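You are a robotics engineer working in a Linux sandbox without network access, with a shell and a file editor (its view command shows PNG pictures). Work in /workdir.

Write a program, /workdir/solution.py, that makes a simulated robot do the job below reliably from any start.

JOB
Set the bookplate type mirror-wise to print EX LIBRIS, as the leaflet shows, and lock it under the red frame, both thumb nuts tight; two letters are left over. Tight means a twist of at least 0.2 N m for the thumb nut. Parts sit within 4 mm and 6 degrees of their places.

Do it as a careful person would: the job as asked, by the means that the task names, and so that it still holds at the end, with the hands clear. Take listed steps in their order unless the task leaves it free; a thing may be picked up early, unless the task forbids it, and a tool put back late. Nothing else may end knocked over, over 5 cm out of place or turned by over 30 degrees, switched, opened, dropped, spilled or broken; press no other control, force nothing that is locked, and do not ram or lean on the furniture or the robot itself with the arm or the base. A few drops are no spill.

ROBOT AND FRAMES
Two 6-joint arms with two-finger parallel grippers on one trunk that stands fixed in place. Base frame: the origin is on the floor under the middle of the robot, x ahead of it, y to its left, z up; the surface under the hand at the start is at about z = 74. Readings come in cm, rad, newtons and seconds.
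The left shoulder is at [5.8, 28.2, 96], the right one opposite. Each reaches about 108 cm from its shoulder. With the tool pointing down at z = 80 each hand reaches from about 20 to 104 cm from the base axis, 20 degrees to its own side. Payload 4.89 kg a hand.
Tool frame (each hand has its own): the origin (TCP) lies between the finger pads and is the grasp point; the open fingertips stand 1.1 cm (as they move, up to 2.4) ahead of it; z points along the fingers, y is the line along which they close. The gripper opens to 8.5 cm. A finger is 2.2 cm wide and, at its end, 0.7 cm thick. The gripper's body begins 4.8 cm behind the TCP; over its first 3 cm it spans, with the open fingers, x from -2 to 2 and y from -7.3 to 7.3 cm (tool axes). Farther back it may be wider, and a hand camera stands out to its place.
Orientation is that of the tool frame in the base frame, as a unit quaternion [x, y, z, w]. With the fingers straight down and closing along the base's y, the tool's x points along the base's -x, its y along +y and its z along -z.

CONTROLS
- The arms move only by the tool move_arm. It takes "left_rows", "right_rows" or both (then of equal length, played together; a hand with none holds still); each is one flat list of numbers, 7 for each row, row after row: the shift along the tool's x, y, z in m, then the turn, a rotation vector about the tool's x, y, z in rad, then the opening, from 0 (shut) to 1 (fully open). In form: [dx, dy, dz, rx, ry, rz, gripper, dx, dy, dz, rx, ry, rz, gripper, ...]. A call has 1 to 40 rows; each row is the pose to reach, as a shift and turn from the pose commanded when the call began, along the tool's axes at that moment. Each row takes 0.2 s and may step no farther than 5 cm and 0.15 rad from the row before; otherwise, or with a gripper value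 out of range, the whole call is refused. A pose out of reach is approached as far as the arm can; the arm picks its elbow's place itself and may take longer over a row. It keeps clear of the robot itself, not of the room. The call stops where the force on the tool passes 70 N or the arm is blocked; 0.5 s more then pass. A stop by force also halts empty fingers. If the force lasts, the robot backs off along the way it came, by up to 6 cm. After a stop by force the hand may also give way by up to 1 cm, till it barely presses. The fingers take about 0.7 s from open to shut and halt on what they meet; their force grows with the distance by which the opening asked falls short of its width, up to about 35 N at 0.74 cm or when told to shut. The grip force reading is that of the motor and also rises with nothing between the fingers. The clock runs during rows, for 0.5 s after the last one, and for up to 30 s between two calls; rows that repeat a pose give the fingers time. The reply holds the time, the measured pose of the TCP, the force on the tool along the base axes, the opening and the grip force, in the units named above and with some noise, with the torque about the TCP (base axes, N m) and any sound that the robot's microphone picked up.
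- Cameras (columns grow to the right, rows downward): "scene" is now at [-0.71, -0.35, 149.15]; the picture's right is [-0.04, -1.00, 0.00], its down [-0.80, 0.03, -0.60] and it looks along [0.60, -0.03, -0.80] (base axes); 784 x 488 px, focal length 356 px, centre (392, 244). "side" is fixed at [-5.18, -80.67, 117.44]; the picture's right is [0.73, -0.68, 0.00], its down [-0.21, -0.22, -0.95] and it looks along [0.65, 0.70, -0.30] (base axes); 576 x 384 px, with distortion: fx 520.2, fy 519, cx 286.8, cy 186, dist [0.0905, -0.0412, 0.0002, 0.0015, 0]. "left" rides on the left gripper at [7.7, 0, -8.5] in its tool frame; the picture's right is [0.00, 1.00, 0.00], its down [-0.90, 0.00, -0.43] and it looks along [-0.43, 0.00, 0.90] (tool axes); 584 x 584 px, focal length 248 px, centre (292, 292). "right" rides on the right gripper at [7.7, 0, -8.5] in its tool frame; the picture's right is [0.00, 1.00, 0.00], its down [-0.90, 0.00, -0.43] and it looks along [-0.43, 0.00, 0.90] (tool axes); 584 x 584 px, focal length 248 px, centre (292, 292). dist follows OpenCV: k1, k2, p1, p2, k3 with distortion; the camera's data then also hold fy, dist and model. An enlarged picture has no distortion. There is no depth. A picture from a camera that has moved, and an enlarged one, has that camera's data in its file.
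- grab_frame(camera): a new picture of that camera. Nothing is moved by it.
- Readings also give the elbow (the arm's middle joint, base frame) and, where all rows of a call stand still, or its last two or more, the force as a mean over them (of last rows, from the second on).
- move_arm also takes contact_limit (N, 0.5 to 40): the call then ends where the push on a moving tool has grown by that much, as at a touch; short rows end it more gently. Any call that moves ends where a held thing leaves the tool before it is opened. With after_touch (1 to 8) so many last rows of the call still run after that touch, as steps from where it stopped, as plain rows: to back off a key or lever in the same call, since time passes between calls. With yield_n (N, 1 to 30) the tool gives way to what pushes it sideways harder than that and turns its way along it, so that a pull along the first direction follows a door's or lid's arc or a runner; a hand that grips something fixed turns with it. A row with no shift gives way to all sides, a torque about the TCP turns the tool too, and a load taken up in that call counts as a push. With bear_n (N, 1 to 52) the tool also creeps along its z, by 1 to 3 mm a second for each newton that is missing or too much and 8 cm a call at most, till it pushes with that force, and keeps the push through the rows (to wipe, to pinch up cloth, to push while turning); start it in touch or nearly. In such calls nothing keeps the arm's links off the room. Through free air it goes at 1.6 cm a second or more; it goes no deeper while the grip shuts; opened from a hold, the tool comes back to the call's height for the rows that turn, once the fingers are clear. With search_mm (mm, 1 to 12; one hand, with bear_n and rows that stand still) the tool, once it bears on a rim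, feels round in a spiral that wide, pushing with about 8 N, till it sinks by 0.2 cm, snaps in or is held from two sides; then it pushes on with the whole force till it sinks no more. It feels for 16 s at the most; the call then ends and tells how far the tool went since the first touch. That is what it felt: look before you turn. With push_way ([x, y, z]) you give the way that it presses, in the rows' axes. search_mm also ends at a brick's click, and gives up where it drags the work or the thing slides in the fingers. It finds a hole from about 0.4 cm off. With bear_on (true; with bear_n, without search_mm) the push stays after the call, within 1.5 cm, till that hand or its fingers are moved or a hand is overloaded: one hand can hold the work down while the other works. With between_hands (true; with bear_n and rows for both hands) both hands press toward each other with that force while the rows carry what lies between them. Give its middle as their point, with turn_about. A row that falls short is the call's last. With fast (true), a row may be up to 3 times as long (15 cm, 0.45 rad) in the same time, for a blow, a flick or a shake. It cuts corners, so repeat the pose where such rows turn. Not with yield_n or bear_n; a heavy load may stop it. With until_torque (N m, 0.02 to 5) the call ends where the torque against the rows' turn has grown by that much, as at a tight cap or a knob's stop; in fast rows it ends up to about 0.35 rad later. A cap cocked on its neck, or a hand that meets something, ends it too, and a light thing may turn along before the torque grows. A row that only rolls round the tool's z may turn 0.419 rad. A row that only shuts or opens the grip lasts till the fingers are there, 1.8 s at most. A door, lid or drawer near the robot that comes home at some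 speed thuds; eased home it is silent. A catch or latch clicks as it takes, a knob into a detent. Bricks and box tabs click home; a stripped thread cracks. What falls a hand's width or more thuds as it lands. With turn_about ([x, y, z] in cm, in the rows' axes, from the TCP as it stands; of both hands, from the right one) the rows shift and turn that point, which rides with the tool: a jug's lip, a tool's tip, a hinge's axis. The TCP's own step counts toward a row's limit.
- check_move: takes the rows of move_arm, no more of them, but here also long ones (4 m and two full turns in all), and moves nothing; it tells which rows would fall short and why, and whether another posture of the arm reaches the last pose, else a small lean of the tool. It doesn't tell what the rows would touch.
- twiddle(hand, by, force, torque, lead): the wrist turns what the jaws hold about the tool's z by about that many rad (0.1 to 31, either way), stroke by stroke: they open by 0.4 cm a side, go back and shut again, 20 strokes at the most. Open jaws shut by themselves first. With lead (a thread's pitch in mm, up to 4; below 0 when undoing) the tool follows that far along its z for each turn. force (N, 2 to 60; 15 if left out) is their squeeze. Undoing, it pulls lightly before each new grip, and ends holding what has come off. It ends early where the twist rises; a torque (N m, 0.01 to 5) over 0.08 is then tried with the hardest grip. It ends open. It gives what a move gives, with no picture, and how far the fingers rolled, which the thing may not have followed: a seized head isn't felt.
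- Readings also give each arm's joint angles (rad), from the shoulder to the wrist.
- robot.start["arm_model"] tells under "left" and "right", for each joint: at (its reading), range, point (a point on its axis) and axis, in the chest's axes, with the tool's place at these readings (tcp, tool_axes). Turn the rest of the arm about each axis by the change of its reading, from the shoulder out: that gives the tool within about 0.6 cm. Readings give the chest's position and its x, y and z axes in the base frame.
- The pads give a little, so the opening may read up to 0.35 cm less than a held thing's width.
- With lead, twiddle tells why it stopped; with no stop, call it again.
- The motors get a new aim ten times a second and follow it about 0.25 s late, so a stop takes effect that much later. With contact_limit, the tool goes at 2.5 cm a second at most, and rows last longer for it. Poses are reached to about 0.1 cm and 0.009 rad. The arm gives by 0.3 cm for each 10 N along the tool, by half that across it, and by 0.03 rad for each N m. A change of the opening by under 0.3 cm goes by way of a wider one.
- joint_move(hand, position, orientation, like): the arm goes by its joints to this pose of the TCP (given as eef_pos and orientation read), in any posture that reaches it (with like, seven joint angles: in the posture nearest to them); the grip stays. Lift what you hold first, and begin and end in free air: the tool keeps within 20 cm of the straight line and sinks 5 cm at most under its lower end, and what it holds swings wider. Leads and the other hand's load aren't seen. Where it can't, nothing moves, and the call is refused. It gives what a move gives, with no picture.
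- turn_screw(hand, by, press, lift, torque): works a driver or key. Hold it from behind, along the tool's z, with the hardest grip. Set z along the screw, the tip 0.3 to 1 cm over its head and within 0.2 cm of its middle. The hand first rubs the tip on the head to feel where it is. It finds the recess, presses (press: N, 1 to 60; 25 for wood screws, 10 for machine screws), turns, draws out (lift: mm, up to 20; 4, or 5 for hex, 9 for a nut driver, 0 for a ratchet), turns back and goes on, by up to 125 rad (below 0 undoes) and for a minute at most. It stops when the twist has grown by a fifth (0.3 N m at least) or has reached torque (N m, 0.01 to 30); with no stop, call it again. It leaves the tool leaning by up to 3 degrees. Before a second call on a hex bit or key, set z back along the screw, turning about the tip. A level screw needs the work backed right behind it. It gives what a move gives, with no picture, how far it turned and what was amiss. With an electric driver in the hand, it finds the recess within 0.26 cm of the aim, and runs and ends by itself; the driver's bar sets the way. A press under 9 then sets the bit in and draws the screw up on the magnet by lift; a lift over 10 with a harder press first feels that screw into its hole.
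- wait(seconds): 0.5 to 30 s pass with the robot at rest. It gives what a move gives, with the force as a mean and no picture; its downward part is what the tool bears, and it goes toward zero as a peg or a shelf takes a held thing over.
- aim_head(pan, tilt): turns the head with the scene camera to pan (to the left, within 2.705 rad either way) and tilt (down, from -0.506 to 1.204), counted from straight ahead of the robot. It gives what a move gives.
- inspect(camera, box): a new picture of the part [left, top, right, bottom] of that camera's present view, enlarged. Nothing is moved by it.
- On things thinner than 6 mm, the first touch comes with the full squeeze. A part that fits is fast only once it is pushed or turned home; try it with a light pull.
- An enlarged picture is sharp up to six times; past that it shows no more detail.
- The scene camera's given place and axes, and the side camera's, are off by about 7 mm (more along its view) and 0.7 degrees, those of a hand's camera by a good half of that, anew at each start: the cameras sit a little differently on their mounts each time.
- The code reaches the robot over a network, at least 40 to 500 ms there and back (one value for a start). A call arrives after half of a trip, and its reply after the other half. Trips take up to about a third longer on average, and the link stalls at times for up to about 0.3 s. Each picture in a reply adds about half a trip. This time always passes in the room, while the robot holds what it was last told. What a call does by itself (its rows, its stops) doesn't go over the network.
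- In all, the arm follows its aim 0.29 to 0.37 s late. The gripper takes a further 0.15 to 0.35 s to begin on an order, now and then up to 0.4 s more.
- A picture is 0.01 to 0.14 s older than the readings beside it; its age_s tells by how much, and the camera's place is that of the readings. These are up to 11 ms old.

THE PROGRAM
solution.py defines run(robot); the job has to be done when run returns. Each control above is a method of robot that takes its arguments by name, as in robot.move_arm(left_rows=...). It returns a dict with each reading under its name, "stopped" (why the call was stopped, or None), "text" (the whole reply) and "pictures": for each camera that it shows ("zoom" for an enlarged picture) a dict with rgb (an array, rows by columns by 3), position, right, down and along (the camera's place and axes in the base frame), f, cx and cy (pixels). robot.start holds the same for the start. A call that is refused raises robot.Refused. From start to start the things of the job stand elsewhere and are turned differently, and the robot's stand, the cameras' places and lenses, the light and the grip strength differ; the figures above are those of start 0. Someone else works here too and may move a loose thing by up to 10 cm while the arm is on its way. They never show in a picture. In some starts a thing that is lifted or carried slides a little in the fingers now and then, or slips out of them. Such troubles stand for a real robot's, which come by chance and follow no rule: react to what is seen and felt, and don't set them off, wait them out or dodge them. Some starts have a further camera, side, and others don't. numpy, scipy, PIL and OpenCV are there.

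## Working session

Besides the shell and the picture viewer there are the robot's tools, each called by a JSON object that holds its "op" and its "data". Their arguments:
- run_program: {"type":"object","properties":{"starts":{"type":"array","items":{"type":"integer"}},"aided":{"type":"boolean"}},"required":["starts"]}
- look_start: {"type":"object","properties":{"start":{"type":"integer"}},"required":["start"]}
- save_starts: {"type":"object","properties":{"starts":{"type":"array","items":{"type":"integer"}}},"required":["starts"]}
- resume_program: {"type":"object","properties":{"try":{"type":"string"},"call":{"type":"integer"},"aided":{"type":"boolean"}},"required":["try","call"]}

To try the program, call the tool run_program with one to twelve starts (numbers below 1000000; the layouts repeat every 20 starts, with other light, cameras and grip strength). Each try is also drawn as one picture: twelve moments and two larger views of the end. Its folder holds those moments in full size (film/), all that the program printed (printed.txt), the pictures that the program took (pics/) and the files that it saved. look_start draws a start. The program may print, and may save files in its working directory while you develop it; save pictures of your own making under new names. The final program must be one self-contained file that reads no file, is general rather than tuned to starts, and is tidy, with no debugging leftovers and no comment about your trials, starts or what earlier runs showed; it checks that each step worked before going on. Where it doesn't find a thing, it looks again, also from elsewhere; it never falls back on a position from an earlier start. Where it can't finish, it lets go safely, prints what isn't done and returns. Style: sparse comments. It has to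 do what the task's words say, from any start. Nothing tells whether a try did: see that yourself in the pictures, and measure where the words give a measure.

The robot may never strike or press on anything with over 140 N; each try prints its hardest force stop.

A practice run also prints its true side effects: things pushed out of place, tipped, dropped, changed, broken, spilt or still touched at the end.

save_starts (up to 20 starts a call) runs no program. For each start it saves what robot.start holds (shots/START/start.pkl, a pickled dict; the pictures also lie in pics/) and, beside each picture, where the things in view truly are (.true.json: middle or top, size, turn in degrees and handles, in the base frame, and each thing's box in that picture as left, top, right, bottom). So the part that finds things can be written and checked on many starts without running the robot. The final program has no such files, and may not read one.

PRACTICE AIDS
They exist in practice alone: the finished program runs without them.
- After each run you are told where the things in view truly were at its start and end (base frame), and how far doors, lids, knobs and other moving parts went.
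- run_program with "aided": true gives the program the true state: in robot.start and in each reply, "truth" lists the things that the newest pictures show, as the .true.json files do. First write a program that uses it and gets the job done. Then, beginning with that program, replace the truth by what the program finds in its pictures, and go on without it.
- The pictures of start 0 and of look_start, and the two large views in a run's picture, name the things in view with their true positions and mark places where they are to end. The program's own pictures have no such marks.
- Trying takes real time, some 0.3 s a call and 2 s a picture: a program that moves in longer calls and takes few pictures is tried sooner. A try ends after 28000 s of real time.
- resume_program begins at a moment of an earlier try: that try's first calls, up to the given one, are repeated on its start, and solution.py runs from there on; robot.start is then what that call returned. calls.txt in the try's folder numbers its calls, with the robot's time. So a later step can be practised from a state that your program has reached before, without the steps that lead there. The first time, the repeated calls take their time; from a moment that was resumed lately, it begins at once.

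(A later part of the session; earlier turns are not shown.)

View /workdir/my/a107.png

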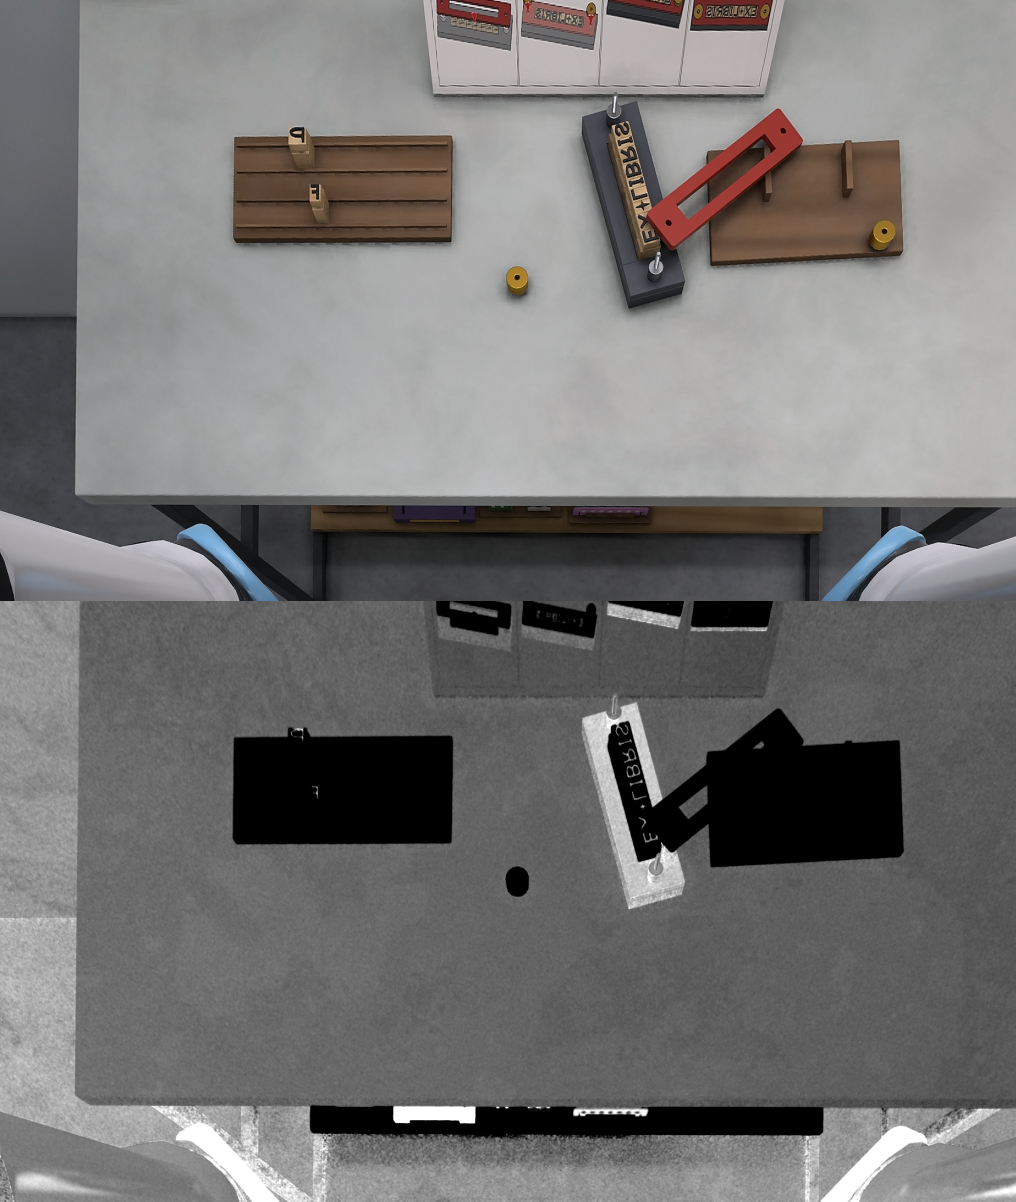

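```bash
cd /workdir; grep -B10 -A10 "TROUBLE the right arm" runs/017_start101/dev.txt | cut -c1-250; echo; grep -B22 -A16 "TROUBLE a thumb" runs/017_start100/dev.txt | cut -c1-250; echo; grep -B8 -A10 "TROUBLE" runs/017_start108/dev.txt | cut -c1-250
```

```text
 829   feel9 short 0.79 [ 0.04 -0.03  0.79] F [0.0, 0.7, 0.6] stop
 834   move_arm stopped in row 2 (right hand): it sank and bears again, or is held from two sides; the commanded pose is now the measured one None [[72.54, -2.33, 79.73]] 1.459 : [-0.01, 0.02, 96.02]|chest axes: [[1.0, 0.0001, 0.0], [-0.0001, 1.0, 0.
 836   feel8 short 0.77 [0.   0.   0.77] F [0.6, -0.2, 0.9] stop
 840   hold #410 [ 0.01  0.01 -0.48] [-0.07  0.48 -0.16] w 5.0 q0.97 
 840   check_bed #411 bed[ 0.01 -0.05 -0.  ][ 0.   0.  -0.1]|0.80
 844   feel6 short 0.10 [0.18 0.09 0.11] F [-0.6, 0.2, -0.9] 
 846   align [-0.02  0.01  0.03] 0.07
 850  TROUBLE a part slipped out of the fingers
 850   > survey #415
 851    STOP move_arm stopped in row 3 (right hand): the held thing left the tool; the commanded pose is now the measured one
 851  TROUBLE the right arm did not get to its place
 851   > survey #416
 858  found bed(72,-2,0|0.80) frame(73,-2,0|0.75) board(71,26,0|0.80) rest(73,-34,0|0.72) P(74,31,0|0.88) F(68,29,0|0.88) nut(61,-26,0|0.91) nut(51,-26,0|0.81) front 32.5 back 99.5
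 858  > lay_frame #425
 873   exam1 #428 0.93 frame@[72.28 -2.17 77.79] tilt4 yaw-63.1 q0.93 
 873   check_bed #429 forme[-0.06  0.    0.  ][ 0.   -0.    0.14]|0.85
 873  > start_nut #429
 878   exam1 #431 0.91 nut@[ 61.22 -25.97  74.76] tilt0 yaw6.7 q0.91 
 878   > pick #431 r nut@[ 61.22 -25.97  74.76] tilt0 yaw6.7 q0.91  
 885    exam2 #435 0.88 nut@[ 61.24 -25.97  74.72] tilt0 yaw1.1 q0.88 
 889    feel6 short -0.00 [ 0.01 -0.06 -0.  ] F [0.7, 0.0, 0.4] 

1040    align [ 0.04  0.07 -0.03] 0.18
1075    twiddle the twist at the wrist rose to the torque asked for 4.224 [[41.54, -10.12, 80.86]] -0.138 
1078    check_bed #476 forme[ 0.06 -0.01  0.  ][ 0.   -0.   -0.11]|0.75
1078  nuts {9.9: np.float64(3.740988482694874)}
1078  > start_nut #476
1082   exam1 #478 0.86 nut@[ 51.58 -33.75  74.76] tilt0 yaw0.0 q0.86 
1082   > pick #478 r nut@[ 51.58 -33.75  74.76] tilt0 yaw0.0 q0.86  
1088    exam2 #481 0.88 nut@[ 51.62 -33.73  74.58] tilt0 yaw-7.5 q0.91 
1092    feel6 short 0.01 [ 0.03 -0.06  0.01] F [0.2, 0.0, 0.3] 
1097    align [ 0.05 -0.07 -0.07] 0.16
1103   hold #490 [ 0.09 -0.01 -0.06] [ 0.04 -1.73 -0.02] w 2.76 q0.87 
1103   check_bed #491 forme[ 0. -0.  0.][ 0.   -0.   -0.05]|0.80
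1107   feel6 short -0.11 [ 0.01 -0.02 -0.11] F [0.0, -0.5, 0.7] 
1107   align [ 0.01 -0.02 -0.11] 0.17
1109   feel5 short 0.45 [ 0.02 -0.06  0.45] F [0.0, 0.2, -0.1] stop
1111   > tighten_nut #495
1112    feel6 short -0.08 [ 0.03  0.07 -0.07] F [0.4, 0.2, -0.6] 
1118    align [ 0.01 -0.04  0.02] 0.23
1187    twiddle None 10.21 [[61.27, -9.55, 81.04]] 0.567 
1191    align [0.01 0.03 0.01] 0.16
1262    twiddle it turns too hard, or the strokes slip, at about 0.08 N m 15.097 [[61.26, -9.52, 80.99]] 0.656 
1264    check_bed #507 forme[ 0.05  0.01 -0.  ][ 0.   -0.   -0.05]|0.82
1264  TROUBLE a thumb nut is not on its stud
1264   > survey #507
1270  found forme(51,-9,0|0.82) board(61,17,0|0.74) rest(62,-41,0|0.64) P(64,21,0|0.85) F(57,19,0|0.84) nut(53,-17,0|0.88) front 25.0 back 89.9
1270  > start_nut #515
1285   exam1 #517 0.85 nut@[ 53.94 -17.09  74.76] tilt0 yaw-2.7 q0.85 
1285   > pick #517 r nut@[ 53.94 -17.09  74.76] tilt0 yaw-2.7 q0.85  
1292    exam2 #521 0.86 nut@[ 53.99 -17.07  74.65] tilt0 yaw-0.1 q0.89 
1296    feel6 short -0.09 [ 0.02  0.   -0.09] F [0.0, 0.6, 0.6] 
1301    align [-0.1   0.02  0.05] 0.25
1306   hold #529 [ 0.09 -0.03 -0.13] [0.03 0.37 0.01] w 2.73 q0.83 
1306   check_bed #530 forme[-0.02  0.04  0.  ][ 0.   0.  -0.1]|0.81
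1310   feel6 short 0.03 [ 0.07 -0.05  0.02] F [0.5, 0.0, 0.5] 
1314   align [-0.09 -0.04 -0.03] 0.12
1317   feel5 short 0.50 [-0.02 -0.02  0.5 ] F [0.1, 0.3, 0.0] stop
1318   feel7 short 0.50 [-0.01 -0.01  0.5 ] F [0.6, -0.8, 1.0] stop
1320   feel9 short 0.50 [0.02 0.03 0.5 ] F [-0.1, 0.0, 1.1] stop
1324   move_arm stopped in row 2 (right hand): it sank and bears again, or is held from two sides; the commanded pose is now the measured one None [[61.31, -9.64, 81.48]] -0.222 osition: [0.01, 0.01, 95.98]|chest axes: [[1.0, 0.0, 0.0], [0.0, 1.0, 0.

 314   feel5 short 0.22 [-0.22  0.06 -0.04] F [-2.0, -0.4, 0.1] stop
 318   check_bed #146 bed[-0. -0. -0.][0. 0. 0.]|0.78
 318   check_line #147 E-0.06+0.00-0|0.81 X-0.04-0.01+0|0.80 *-0.09+0.01-0|0.91
 318  > set_block #147
 324   exam1 #150 0.88 L@[73.89 18.56 75.44] tilt0 yaw-75.8 q0.88 
 324   > pick #150 l L@[73.89 18.56 75.44] tilt0 yaw-75.8 q0.88  
 331    exam2 #153 0.81 L@[73.92 18.56 75.41] tilt0 yaw-76.2 q0.81 
 336    feel6 short 0.35 [-0.04 -0.01  0.35] F [-1.3, 0.6, -0.9] 
 336  TROUBLE the fingers met something on their way down
 336   > survey #154
 342  found bed(52,10,0|0.78) frame(66,-20,0|0.93) board(66,37,0|0.82) rest(63,-21,0|0.71) P(70,41,0|0.87) R(74,31,0|0.88) F(63,39,0|0.88) I(73,21,21|0.89) B(55,48,0|0.85) S(71,7,0|0.84) L(73,18,0|0.81) I(68,15,0|0.86) nut(80,-17,0|0.84) nut(57,0,0|0
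 342  > review_line #162
 357   check_bed #165 bed[ 0.02  0.05 -0.  ][ 0.   -0.    0.05]|0.78
 357   check_line #166 E-0.03-0.01-0|0.77 X-0.01-0.02-0|0.78 *-0.05+0.01-0|0.91
 357  > set_block #166
 362   exam1 #168 0.82 L@[73.89 18.52 75.44] tilt0 yaw-75.7 q0.82 
 362   > pick #168 l L@[73.89 18.52 75.44] tilt0 yaw-75.7 q0.82  
 368    exam2 #171 0.82 L@[73.91 18.52 75.4 ] tilt0 yaw-75.9 q0.82 
 373    feel6 short -0.10 [-0.07  0.06 -0.1 ] F [0.0, -0.7, 0.6] 
```

```bash
cd /workdir; for s in 100 104 105 110; do echo == $s; grep -B4 -A5 "TROUBLE a part is not" runs/017_start$s/dev.txt | cut -c1-330; done; echo; grep -c "rock" runs/01[67]*/dev.txt | tr '\n' ' '; grep -h -B3 -A1 " rock" runs/01[67]*/dev.txt | cut -c1-120 | head -90
```

```text
== 100
 256  > set_block #118
 260   exam1 #120 0.91 L@[52.05  4.37 75.44] tilt0 yaw6.5 q0.91 
 260   > pick #120 l L@[52.05  4.37 75.44] tilt0 yaw6.5 q0.91  
 266    exam2 #123 -0.88 L@[52.03  4.37 75.55] tilt0 yaw6.4 q-0.88 
 266  TROUBLE a part is not where it was
 266   > survey #123
 277  found bed(51,-9,0|0.86) frame(65,-41,0|0.93) board(61,17,0|0.74) rest(62,-41,0|0.64) P(64,21,0|0.85) S(61,6,0|0.85) B(71,22,0|0.85) R(66,0,0|0.85) I(52,23,90|0.84) F(57,19,0|0.84) I(68,-9,0|0.84) nut(58,-31,0|0.81) nut(51,-33,0|0.86) L(48,9,0|0.85) front 25.0 back 89.9
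 277  > review_line #131
 298   check_bed #134 bed[-0.07 -0.01  0.  ][0.   0.   0.05]|0.78
 298   check_line #135 E+0.01+0.03+0|0.84 X+0.01-0.01-0|0.91 *+0.01-0.01-0|0.93
== 104
  85  > set_block #43
 123   exam1 #46 0.87 E@[70.7  19.86 75.44] tilt0 yaw-42.3 q0.87 
 123   > pick #46 l E@[70.7  19.86 75.44] tilt0 yaw-42.3 q0.87  
 129    exam2 #50 -0.89 E@[70.7  19.87 75.46] tilt0 yaw-42.3 q-0.89 
 129  TROUBLE a part is not where it was
 129   > survey #50
 138  found bed(62,-8,0|0.00) frame(64,-35,0|0.94) board(61,22,0|0.79) rest(61,-36,0|0.75) X(75,20,0|0.85) P(65,26,0|0.86) R(51,20,0|0.82) L(54,41,0|0.87) F(58,24,0|0.84) B(47,26,0|0.82) I(73,29,0|0.86) *(36,35,0|0.83) S(41,7,0|0.76) I(53,5,0|0.73) nut(49,-14,0|0.85) E(72,25,0|0.83) nut(52,-48,90|0.57) front 25.0 back 88.7
 138  > set_block #58
 149   exam1 #60 0.87 E@[72.25 25.09 75.44] tilt0 yaw-42.9 q0.87 
 149   > pick #60 l E@[72.25 25.09 75.44] tilt0 yaw-42.9 q0.87  
== 105
 485  > set_block #261
 488   exam1 #263 0.96 I@[54.67  5.04 74.6 ] tilt91 yaw101.8 q0.96 
 488   > pick #263 l I@[54.67  5.04 74.6 ] tilt91 yaw101.8 q0.96  
 497    exam2 #267 0.49 F@[54.67  5.04 74.58] tilt90 yaw173.7 q0.49 
 497  TROUBLE a part is not where it was
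 497   > survey #267
 505  found bed(57,-3,0|0.74) frame(65,-37,0|0.94) board(61,21,0|0.74) rest(62,-37,0|0.71) P(64,26,0|0.86) S(65,-14,0|0.87) F(57,24,0|0.83) nut(51,-34,0|0.85) nut(58,-15,0|0.88) I(54,5,90|0.91) front 25.0 back 88.7
 505  > review_line #276
 519   check_bed #279 bed[ 0.03 -0.01  0.  ][-0.    0.   -0.02]|0.73
 519   check_line #280 E+0.02-0.02-1|0.83 X+0.03+0.01-0|0.91 *+0.03-0.04+0|0.93 L+0.04-0.00+0|0.91 I+0.04+0.01-0|0.88 B+0.04+0.01-0|0.85 R+0.04-0.03-0|0.87
== 110
 393  > set_block #171
 399   exam1 #173 0.85 B@[42.52 17.13 75.43] tilt0 yaw146.3 q0.85 
 399   > pick #173 l B@[42.52 17.13 75.43] tilt0 yaw146.3 q0.85  
 407    exam2 #177 -0.89 B@[42.53 17.13 75.41] tilt0 yaw146.4 q-0.89 
 407  TROUBLE a part is not where it was
 407   > survey #177
 419  found bed(61,-15,0|0.84) frame(65,-43,0|0.94) board(61,17,0|0.81) rest(63,-43,0|0.72) P(65,21,0|0.84) R(45,38,0|0.84) S(49,-20,0|0.83) F(57,19,0|0.83) I(82,27,0|0.87) nut(50,-33,0|0.88) nut(43,-12,0|0.83) B(35,21,0|0.73) front 25.0 back 89.9
 419  > review_line #186
 440   check_bed #189 bed[-0.  0.  0.][ 0.   -0.   -0.04]|0.73
 440   check_line #190 E+0.01+0.03+1|0.80 X+0.02+0.04+0|0.91 *+0.01+0.02+0|0.93 L+0.01+0.05-0|0.88 I+0.01+0.04+0|0.86

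runs/016_start80/dev.txt:3 runs/016_start82/dev.txt:0 runs/016_start85/dev.txt:1 runs/016_start86/dev.txt:0 runs/016_start87/dev.txt:1 runs/016_start88/dev.txt:0 runs/016_start91/dev.txt:0 runs/016_start93/dev.txt:0 runs/016_start96/dev.txt:0 runs/016_start97/dev.txt:1 runs/016_start98/dev.txt:0 runs/016_start99/dev.txt:0 runs/017_start100/dev.txt:0 runs/017_start101/dev.txt:0 runs/017_start102/dev.txt:0 runs/017_start103/dev.txt:0 runs/017_start104/dev.txt:0 runs/017_start105/dev.txt:0 runs/017_start106/dev.txt:1 runs/017_start107/dev.txt:2 runs/017_start108/dev.txt:2 runs/017_start109/dev.txt:3 runs/017_start110/dev.txt:0 runs/017_start111/dev.txt:0  336   feel6 short -0.17 [-0.01 -0.02 -0.17] F [-1.0, -0.5, 0.3] 
 341   align [-0.05  0.06 -0.06] 0.24
 344   feel12 short 0.37 [ 0.01 -0.08  0.37] F [-1.9, 1.3, 6.5] 
 347   rock [50.33 -9.93 78.59] [-0.1, 0.8, 4.0]
 351   feel5 short 0.16 [-0.16  0.09  0.01] F [-0.9, -0.8, 2.9] stop
--
 430   feel6 short 0.21 [-0.23  0.01  0.22] F [-0.1, 0.5, 0.1] 
 434   align [-0.04  0.02 -0.06] 0.57
 436   feel12 short 0.45 [ 0.1  -0.06  0.45] F [0.0, 2.7, 7.6] 
 440   rock [ 47.28 -10.02  78.67] [-0.1, 3.3, 2.9]
 444   feel5 short 0.20 [-0.2   0.03  0.01] F [-0.4, 0.3, 0.0] stop
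--
 549   feel6 short 0.01 [0.15 0.23 0.01] F [-0.2, 0.3, 0.6] 
 552   align [-0.01 -0.01  0.03] 0.19
 555   feel12 short 0.40 [ 0.1  -0.01  0.4 ] F [-1.6, 2.6, 8.2] 
 559   rock [ 45.32 -10.08  78.62] [-1.0, 4.5, 2.7]
 562   feel5 short 0.17 [-0.17 -0.02  0.  ] F [-1.1, 3.8, 2.7] stop
--
 684   align [ 0.02 -0.03  0.03] 0.43
 688   feel5 short 0.08 [-0.14 -0.19 -0.07] F [-4.3, 2.9, -0.2] 
 690   feel12 short 0.62 [0.05 0.09 0.62] F [-5.6, 4.1, 11.1] 
 694   rock [50.53 -1.44 79.29] [-3.9, 3.7, 2.6]
 697   hold #369 [ 0.03 -0.01 -0.03] [ 0.    0.1  -0.04] w 2.6 q0.96 | true s bloc err[0.09 0.03 0.04] tilt0 yaw-16.0
--
 140   feel6 short -0.00 [-0.06 -0.05 -0.01] F [0.3, -0.8, 0.4] 
 144   align [ 0.03 -0.05  0.05] 0.09
 147   feel12 short 0.48 [0.08 0.04 0.48] F [0.1, -0.1, 0.8] stop
 150   rock [ 67.92 -11.58  79.23] [-1.5, 2.9, -0.4]
 154   feel5 short 0.30 [0.28 0.09 0.05] F [0.1, 1.2, 0.0] stop
--
 372   feel6 short 0.00 [ 0.1  -0.19  0.01] F [0.5, 0.9, -0.2] 
 377   align [-0.04  0.01  0.01] 0.25
 379   feel12 short 0.36 [ 0.09 -0.02  0.36] F [-1.2, 2.4, 8.7] 
 383   rock [48.85 -0.36 78.76] [-0.8, 1.5, 2.9]
 386   feel5 short 0.27 [-0.27  0.02 -0.01] F [-1.2, 1.0, 3.4] stop
--
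 402   feel6 short -0.09 [ 0.07 -0.29 -0.07] F [-0.6, 0.3, 0.4] 
 407   align [-0.03  0.01 -0.1 ] 0.18
 410   feel12 short 0.44 [ 0.09 -0.06  0.44] F [1.8, 2.0, 5.5] 
 414   rock [61.36 -9.58 78.7 ] [0.2, 1.4, 3.7]
 417   feel5 short 0.24 [-0.21  0.11  0.03] F [0.4, 1.4, 3.3] stop
--
 410   feel6 short -0.01 [ 0.03  0.02 -0.01] F [-0.5, -0.4, 0.2] 
 410   align [ 0.03  0.02 -0.01] 0.20
 412   feel12 short 0.40 [ 0.01 -0.06  0.4 ] F [-1.4, 1.9, 7.4] 
 416   rock [77.54 -8.78 78.78] [-1.4, 0.3, 3.0]
 420   feel5 short 0.11 [ 0.12 -0.01  0.01] F [3.9, 1.3, 3.4] 
--
 557   feel6 short 0.09 [-0.11  0.01  0.09] F [-0.2, 0.5, 0.3] 
 562   align [ 0.03  0.03 -0.04] 0.25
 564   feel12 short 0.45 [ 0.02 -0.04  0.45] F [-1.5, 2.2, 6.4] 
 568   rock [79.48 -8.29 78.77] [-0.3, 0.0, 3.4]
 572   feel5 short 0.18 [ 0.18  0.02 -0.01] F [3.1, 1.2, 2.6] 
--
 277   align [-0.01  0.12 -0.02] 0.28
 282   align [ 0.02 -0.09 -0.  ] 0.29
 284   feel12 short 0.40 [0.03 0.   0.4 ] F [-1.6, 2.9, 8.0] 
 288   rock [54.76 10.25 79.13] [0.5, 3.6, 4.2]
 294   align [-0.01 -0.11  0.08] 0.26
--
 677   align [0.02 0.01 0.02] 0.12
 680   feel5 short 0.11 [-0.11 -0.02 -0.1 ] F [-2.6, 1.0, 0.7] 
 683   feel12 short 0.35 [ 0.06 -0.01  0.35] F [-3.6, 2.2, 10.2] 
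 687   rock [45.92 10.62 78.6 ] [-2.5, 0.3, 5.7]
 692   check_bed #329 bed[0.03 0.02 0.  ][ 0.   -0.   -0.06]|0.85
--
 641   align [-0.04  0.05 -0.02] 0.26
 646   feel5 short 0.14 [ 0.14  0.08 -0.05] F [3.0, 2.9, 0.3] 
 648   feel12 short 0.49 [ 0.   -0.07  0.49] F [0.4, 5.9, 7.1] 
 652   rock [63.57 -6.55 79.23] [2.5, 3.5, 3.5]
 658   align [-0.01 -0.05  0.  ] 0.33
--
 673   align [-0.01  0.02  0.01] 0.35
 677   feel5 short 0.10 [ 0.12  0.04 -0.02] F [2.5, 4.0, -0.1] 
 680   feel12 short 0.54 [ 0.01 -0.03  0.54] F [-0.1, 6.8, 9.2] 
 684   rock [63.59 -6.57 79.26] [-0.6, 6.7, 3.5]
 690   align [ 0.02 -0.   -0.02] 0.24
--
1087   feel5 short 0.11 [0.01 0.13 0.04] F [1.6, 3.4, 0.0] 
1088   align [ 0.02  0.03 -0.  ] 0.16
1091   feel12 short 0.50 [ 0.05 -0.04  0.5 ] F [1.2, 4.4, 1.4] stop
1096   rock [63.59 -6.51 79.2 ] [0.6, 4.2, 2.2]
1101   align [-0.03 -0.03 -0.06] 0.21
```

```bash
cd /workdir; awk '/> lay_frame/{f=1} f' runs/017_start101/dev.txt | cut -c1-200 | head -34; echo; for f in runs/01[067]*/dev.txt; do echo -n "$(echo $f | cut -d/ -f2 | cut -c10-): "; awk '/> start_nut/{f=1} /> tighten_nut/{f=0; printf "| "} f&&/feel[5789] short/{printf "%s ", $4} f&&/move_arm/{printf "S "} /twiddle/{printf "t%s ", $(NF-4)}' $f; echo; done
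```

```text
 780  > lay_frame #380
 787   exam1 #382 0.96 frame@[ 76.22 -33.43  76.96] tilt1 yaw-88.8 q0.96 
 787   > pick #382 r frame@[ 76.22 -33.43  76.96] tilt1 yaw-88.8 q0.96  
 794    exam2 #386 0.95 frame@[ 76.22 -34.03  76.54] tilt1 yaw-88.8 q0.96 
 801    feel6 short 0.06 [-0.03  0.19  0.07] F [1.2, -0.1, 0.4] 
 806    align [ 0.03 -0.02 -0.03] 0.47
 815   hold #397 [-0.12  0.04 -0.17] [-0.03 -1.06  0.17] w 5.0 q0.97 
 815   check_bed #398 bed[ 0.04  0.04 -0.  ][-0.    0.   -0.04]|0.81
 819   feel6 short 0.01 [ 0.05 -0.06  0.02] F [-0.9, 0.5, -1.7] 
 822   align [-0.03  0.01  0.01] 0.11
 825   feel5 short 0.79 [-0.01 -0.03  0.79] F [0.3, -0.1, -0.5] stop
 827   feel7 short 0.79 [0.02 0.02 0.79] F [0.1, 0.0, 0.1] stop
 829   feel9 short 0.79 [ 0.04 -0.03  0.79] F [0.0, 0.7, 0.6] stop
 834   move_arm stopped in row 2 (right hand): it sank and bears again, or is held from two sides; the commanded pose is now the measured one None [[72.54, -2.33, 79.73]] 1.459 : [-0.01, 0.02, 96.02]|
 836   feel8 short 0.77 [0.   0.   0.77] F [0.6, -0.2, 0.9] stop
 840   hold #410 [ 0.01  0.01 -0.48] [-0.07  0.48 -0.16] w 5.0 q0.97 
 840   check_bed #411 bed[ 0.01 -0.05 -0.  ][ 0.   0.  -0.1]|0.80
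 844   feel6 short 0.10 [0.18 0.09 0.11] F [-0.6, 0.2, -0.9] 
 846   align [-0.02  0.01  0.03] 0.07
 850  TROUBLE a part slipped out of the fingers
 850   > survey #415
 851    STOP move_arm stopped in row 3 (right hand): the held thing left the tool; the commanded pose is now the measured one
 851  TROUBLE the right arm did not get to its place
 851   > survey #416
 858  found bed(72,-2,0|0.80) frame(73,-2,0|0.75) board(71,26,0|0.80) rest(73,-34,0|0.72) P(74,31,0|0.88) F(68,29,0|0.88) nut(61,-26,0|0.91) nut(51,-26,0|0.81) front 32.5 back 99.5
 858  > lay_frame #425
 873   exam1 #428 0.93 frame@[72.28 -2.17 77.79] tilt4 yaw-63.1 q0.93 
 873   check_bed #429 forme[-0.06  0.    0.  ][ 0.   -0.    0.14]|0.85
 873  > start_nut #429
 878   exam1 #431 0.91 nut@[ 61.22 -25.97  74.76] tilt0 yaw6.7 q0.91 
 878   > pick #431 r nut@[ 61.22 -25.97  74.76] tilt0 yaw6.7 q0.91  
 885    exam2 #435 0.88 nut@[ 61.24 -25.97  74.72] tilt0 yaw1.1 q0.88 
 889    feel6 short -0.00 [ 0.01 -0.06 -0.  ] F [0.7, 0.0, 0.4] 
 895    align [ 0.02 -0.07  0.01] 0.19

41: 0.06 | t18.5 t15.708 t3.526 0.60 -0.04 | t18.326 t15.708 t4.206 
44: 0.04 | t18.5 t15.708 t4.119 0.51 0.54 0.53 S 0.05 | t18.151 t15.708 t4.119 
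52: 0.54 0.54 0.54 S 0.07 | t18.151 t15.708 t4.398 0.56 0.56 0.52 S 0.07 | t18.326 t15.708 t4.154 
63: 0.60 0.60 0.60 S 0.02 | t18.151 t15.708 t4.206 0.58 0.58 0.58 S 0.03 | t18.326 t15.708 t4.206 
66: 
69: 0.60 0.03 | t18.5 t15.708 t4.189 0.58 0.59 0.58 S 0.02 | t18.326 t15.708 t4.206 
70: 0.57 0.59 0.59 S 0.01 | t18.5 t15.882 t3.875 0.52 0.53 0.54 S 0.09 | t18.326 t15.708 t4.206 
71: 0.02 | t18.151 t15.708 t4.171 -0.00 | t18.5 t15.708 t4.154 
73: -0.02 | t18.5 t15.708 t4.294 0.55 0.55 0.53 S 0.06 | t18.151 t15.708 t4.608 
74: -0.00 | t18.5 t15.708 t4.154 0.48 0.22 | t18.326 t15.708 t4.608 
75: 0.56 0.56 0.53 S 0.07 | t18.5 t15.708 t4.171 0.54 0.08 | t18.5 t15.708 t4.154 
76: 
80: 0.04 | t18.5 t15.708 t3.56 0.03 | t18.5 t15.708 t3.56 
82: 0.55 0.55 0.56 S 0.06 | t18.326 t15.708 t4.206 0.04 | t18.5 t15.708 t3.543 
85: 0.60 0.00 | t18.326 t15.708 t4.625 0.12 | t18.5 t15.708 t4.189 
86: 0.54 0.53 0.54 S 0.09 | t18.151 t15.708 t4.206 0.06 | t18.5 t15.708 t3.526 
87: -0.03 | t18.326 t15.708 t4.154 0.14 | t18.326 t15.708 t4.154 
88: 0.20 | t18.326 t15.708 t4.224 0.56 0.56 0.58 S 0.05 | t18.675 t15.708 t3.526 
91: -0.00 | t18.151 t15.708 t4.136 0.07 | t18.5 t15.708 t4.136 
93: 0.47 0.47 0.46 S 0.13 | t18.5 t15.708 t3.543 0.53 0.52 0.52 S 0.05 | t18.151 t15.708 t4.084 
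96: 0.57 0.57 -0.01 | t18.326 t15.708 t4.189 0.54 0.54 0.54 S 0.06 | t18.5 t15.708 t4.189 
97: 0.52 0.52 0.53 S 0.08 | t18.326 t15.708 t3.526 -0.04 | t18.151 t15.708 t4.067 
98: 0.27 | t18.151 t15.708 t4.241 0.06 | t18.151 t15.708 t4.241 
99: 0.17 | t18.5 t15.708 t4.224 0.57 0.14 | t18.5 t15.708 t3.56 
100: -0.08 | t18.5 t15.708 t4.224 0.45 | t10.21 t15.097 0.50 0.50 0.50 S 0.11 | t18.5 t15.708 t3.56 
101: 0.01 | t18.5 t15.708 t3.491 0.03 | t18.326 t15.708 t4.154 
102: 0.58 0.58 0.58 S 0.01 | t18.326 t15.708 t4.241 0.52 0.52 0.52 S 0.09 | t18.5 t15.708 t3.543 
103: 
104: S S 0.55 0.56 0.56 S 0.07 | t18.5 t15.708 t4.136 0.59 0.03 | t18.151 t15.708 t4.136 
105: -0.01 | t18.326 t15.708 t4.189 0.05 | t18.5 t15.708 t4.189 
106: 0.06 | t18.151 t15.708 t4.102 0.05 | t18.5 t15.708 t3.543 
107: 
108: 0.53 0.54 0.09 | t18.326 t15.708 t4.154 0.49 0.48 0.48 S -0.06 | t18.675 t15.708 t4.154 
109: 0.03 | t18.675 t15.533 t4.363 0.03 | t18.326 t15.708 t3.526 
110: 0.56 0.56 0.57 S 0.04 | t18.5 t15.882 t3.857 0.57 0.58 0.11 | t18.326 t15.708 t4.189 
111: -0.01 | t18.151 t15.708 t4.189 0.57 0.57 0.57 S 0.04 | t18.5 t15.708 t4.171 
```

```bash
cd /workdir; for f in runs/01[067]*/dev.txt; do echo -n "$(echo $f | cut -d/ -f2 | cut -c10-): "; awk '/> lay_frame/{f=1} /> start_nut/{f=0} /> (survey|put_aside)/{f=0} f&&/feel[5789] short/{printf "%s ", $4} f&&/move_arm stopped in row . .*(sank|felt)/{printf "S "} f&&/hold #/{printf "[h%s %s %s %s %s %s %s] ", $4,$5,$6,$7,$8,$9,$10}' $f; echo; done
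```

```text
41: [h[-0.07 -0.04 -0.08] [-0.04 -0.41 -0.15] w] 0.32 
44: [h[ 0.1 0.08 -0.48] [ 0.04 -1.] 0.25 
52: [h[ 0.06 0.05 -0.01] [-0.01 1.21 -0.22]] 0.32 
63: [h[ 0.03 0.01 -0.07] [0.02 0.74 0.17]] 0.30 
66: 
69: [h[ 0.04 0.01 -0.1 ] [ 0.02] 0.32 
70: [h[ 0.05 0.05 -0.13] [ 0.03 1.] 0.30 
71: [h[ 0.12 -0.01 0.01] [ 0.02 0.67] 0.29 
73: [h[ 0.16 0.06 -0.08] [0.01 0.92 0.08]] 1.19 0.29 
74: [h[ 0.11 0.02 -0.08] [ 0.01 0.37] 0.34 
75: [h[-0.11 0. -0.04] [-0. -1.14 -0.11] w] 0.30 
76: 
80: [h[-0.1 0.01 -0.03] [-0.01 -1.45 0.11] w] 0.33 
82: [h[ 0.09 0. -0.1 ] [-0.02 1.11] 0.33 
85: [h[-0. 0.04 -0.03] [ 0.01 -0.44 0.] 0.30 
86: [h[-0.12 0.11 -0.13] [-0.01 -1.69 -0.05] w] 0.26 
87: [h[ 0.17 0. -0.16] [-0.02 1.84 -0.1] 0.36 
88: [h[-0.07 0.02 -0.17] [-0.01 -1.97 -0.26] w] 0.32 
91: [h[ 0.07 -0.01 -0.15] [-0.01 1.17 0.1] 0.29 
93: [h[ 0.1 -0.02 -0.18] [-0.02 1.96 0.06]] 0.33 
96: [h[ 0.04 -0. -0.46] [-0.02 -1.78 -0.11]] 0.35 
97: [h[-0.16 0.02 -0.21] [-0. -1.58 -0.19] w] 0.31 
98: [h[ 0.07 0.01 -0.09] [-0.03 0.78 0.18]] 0.35 
99: [h[ 0.17 -0.02 -0.18] [-0.01 1.46 0.28]] 0.33 
100: [h[ 0.2 0.04 -0.28] [-0.03 2.09 -0.24]] 0.29 
101: [h[-0.12 0.04 -0.17] [-0.03 -1.06 0.17] w] 0.79 0.79 0.79 S 0.77 [h[ 0.01 0.01 -0.48] [-0.07 0.48 -0.16]] 
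102: [h[ 0.1 0.05 -0.1 ] [-0. 1.14] 0.32 
103: 
104: [h[ 0.01 0. -0.15] [-0.03 1.57 0.2] 0.31 
105: [h[-0.13 0.03 -0.16] [-0.01 -1.67 -0.2 ]] 0.34 
106: [h[ 0.02 0.06 -0.09] [0.01 0.28 0.11]] 0.27 
107: 
108: [h[-0.03 -0.01 -0.24] [-0.02 -1.75 -0.22] w] 0.29 
109: [h[ 0.14 0.03 -0.19] [-0.07 1.65 0.05]] 0.30 
110: [h[ 0.22 0.01 -0.06] [0.02 2.09 0.16]] 0.34 
111: [h[ 0.06 0.03 -0.06] [0. 1.26 0.15]] 0.32 
```

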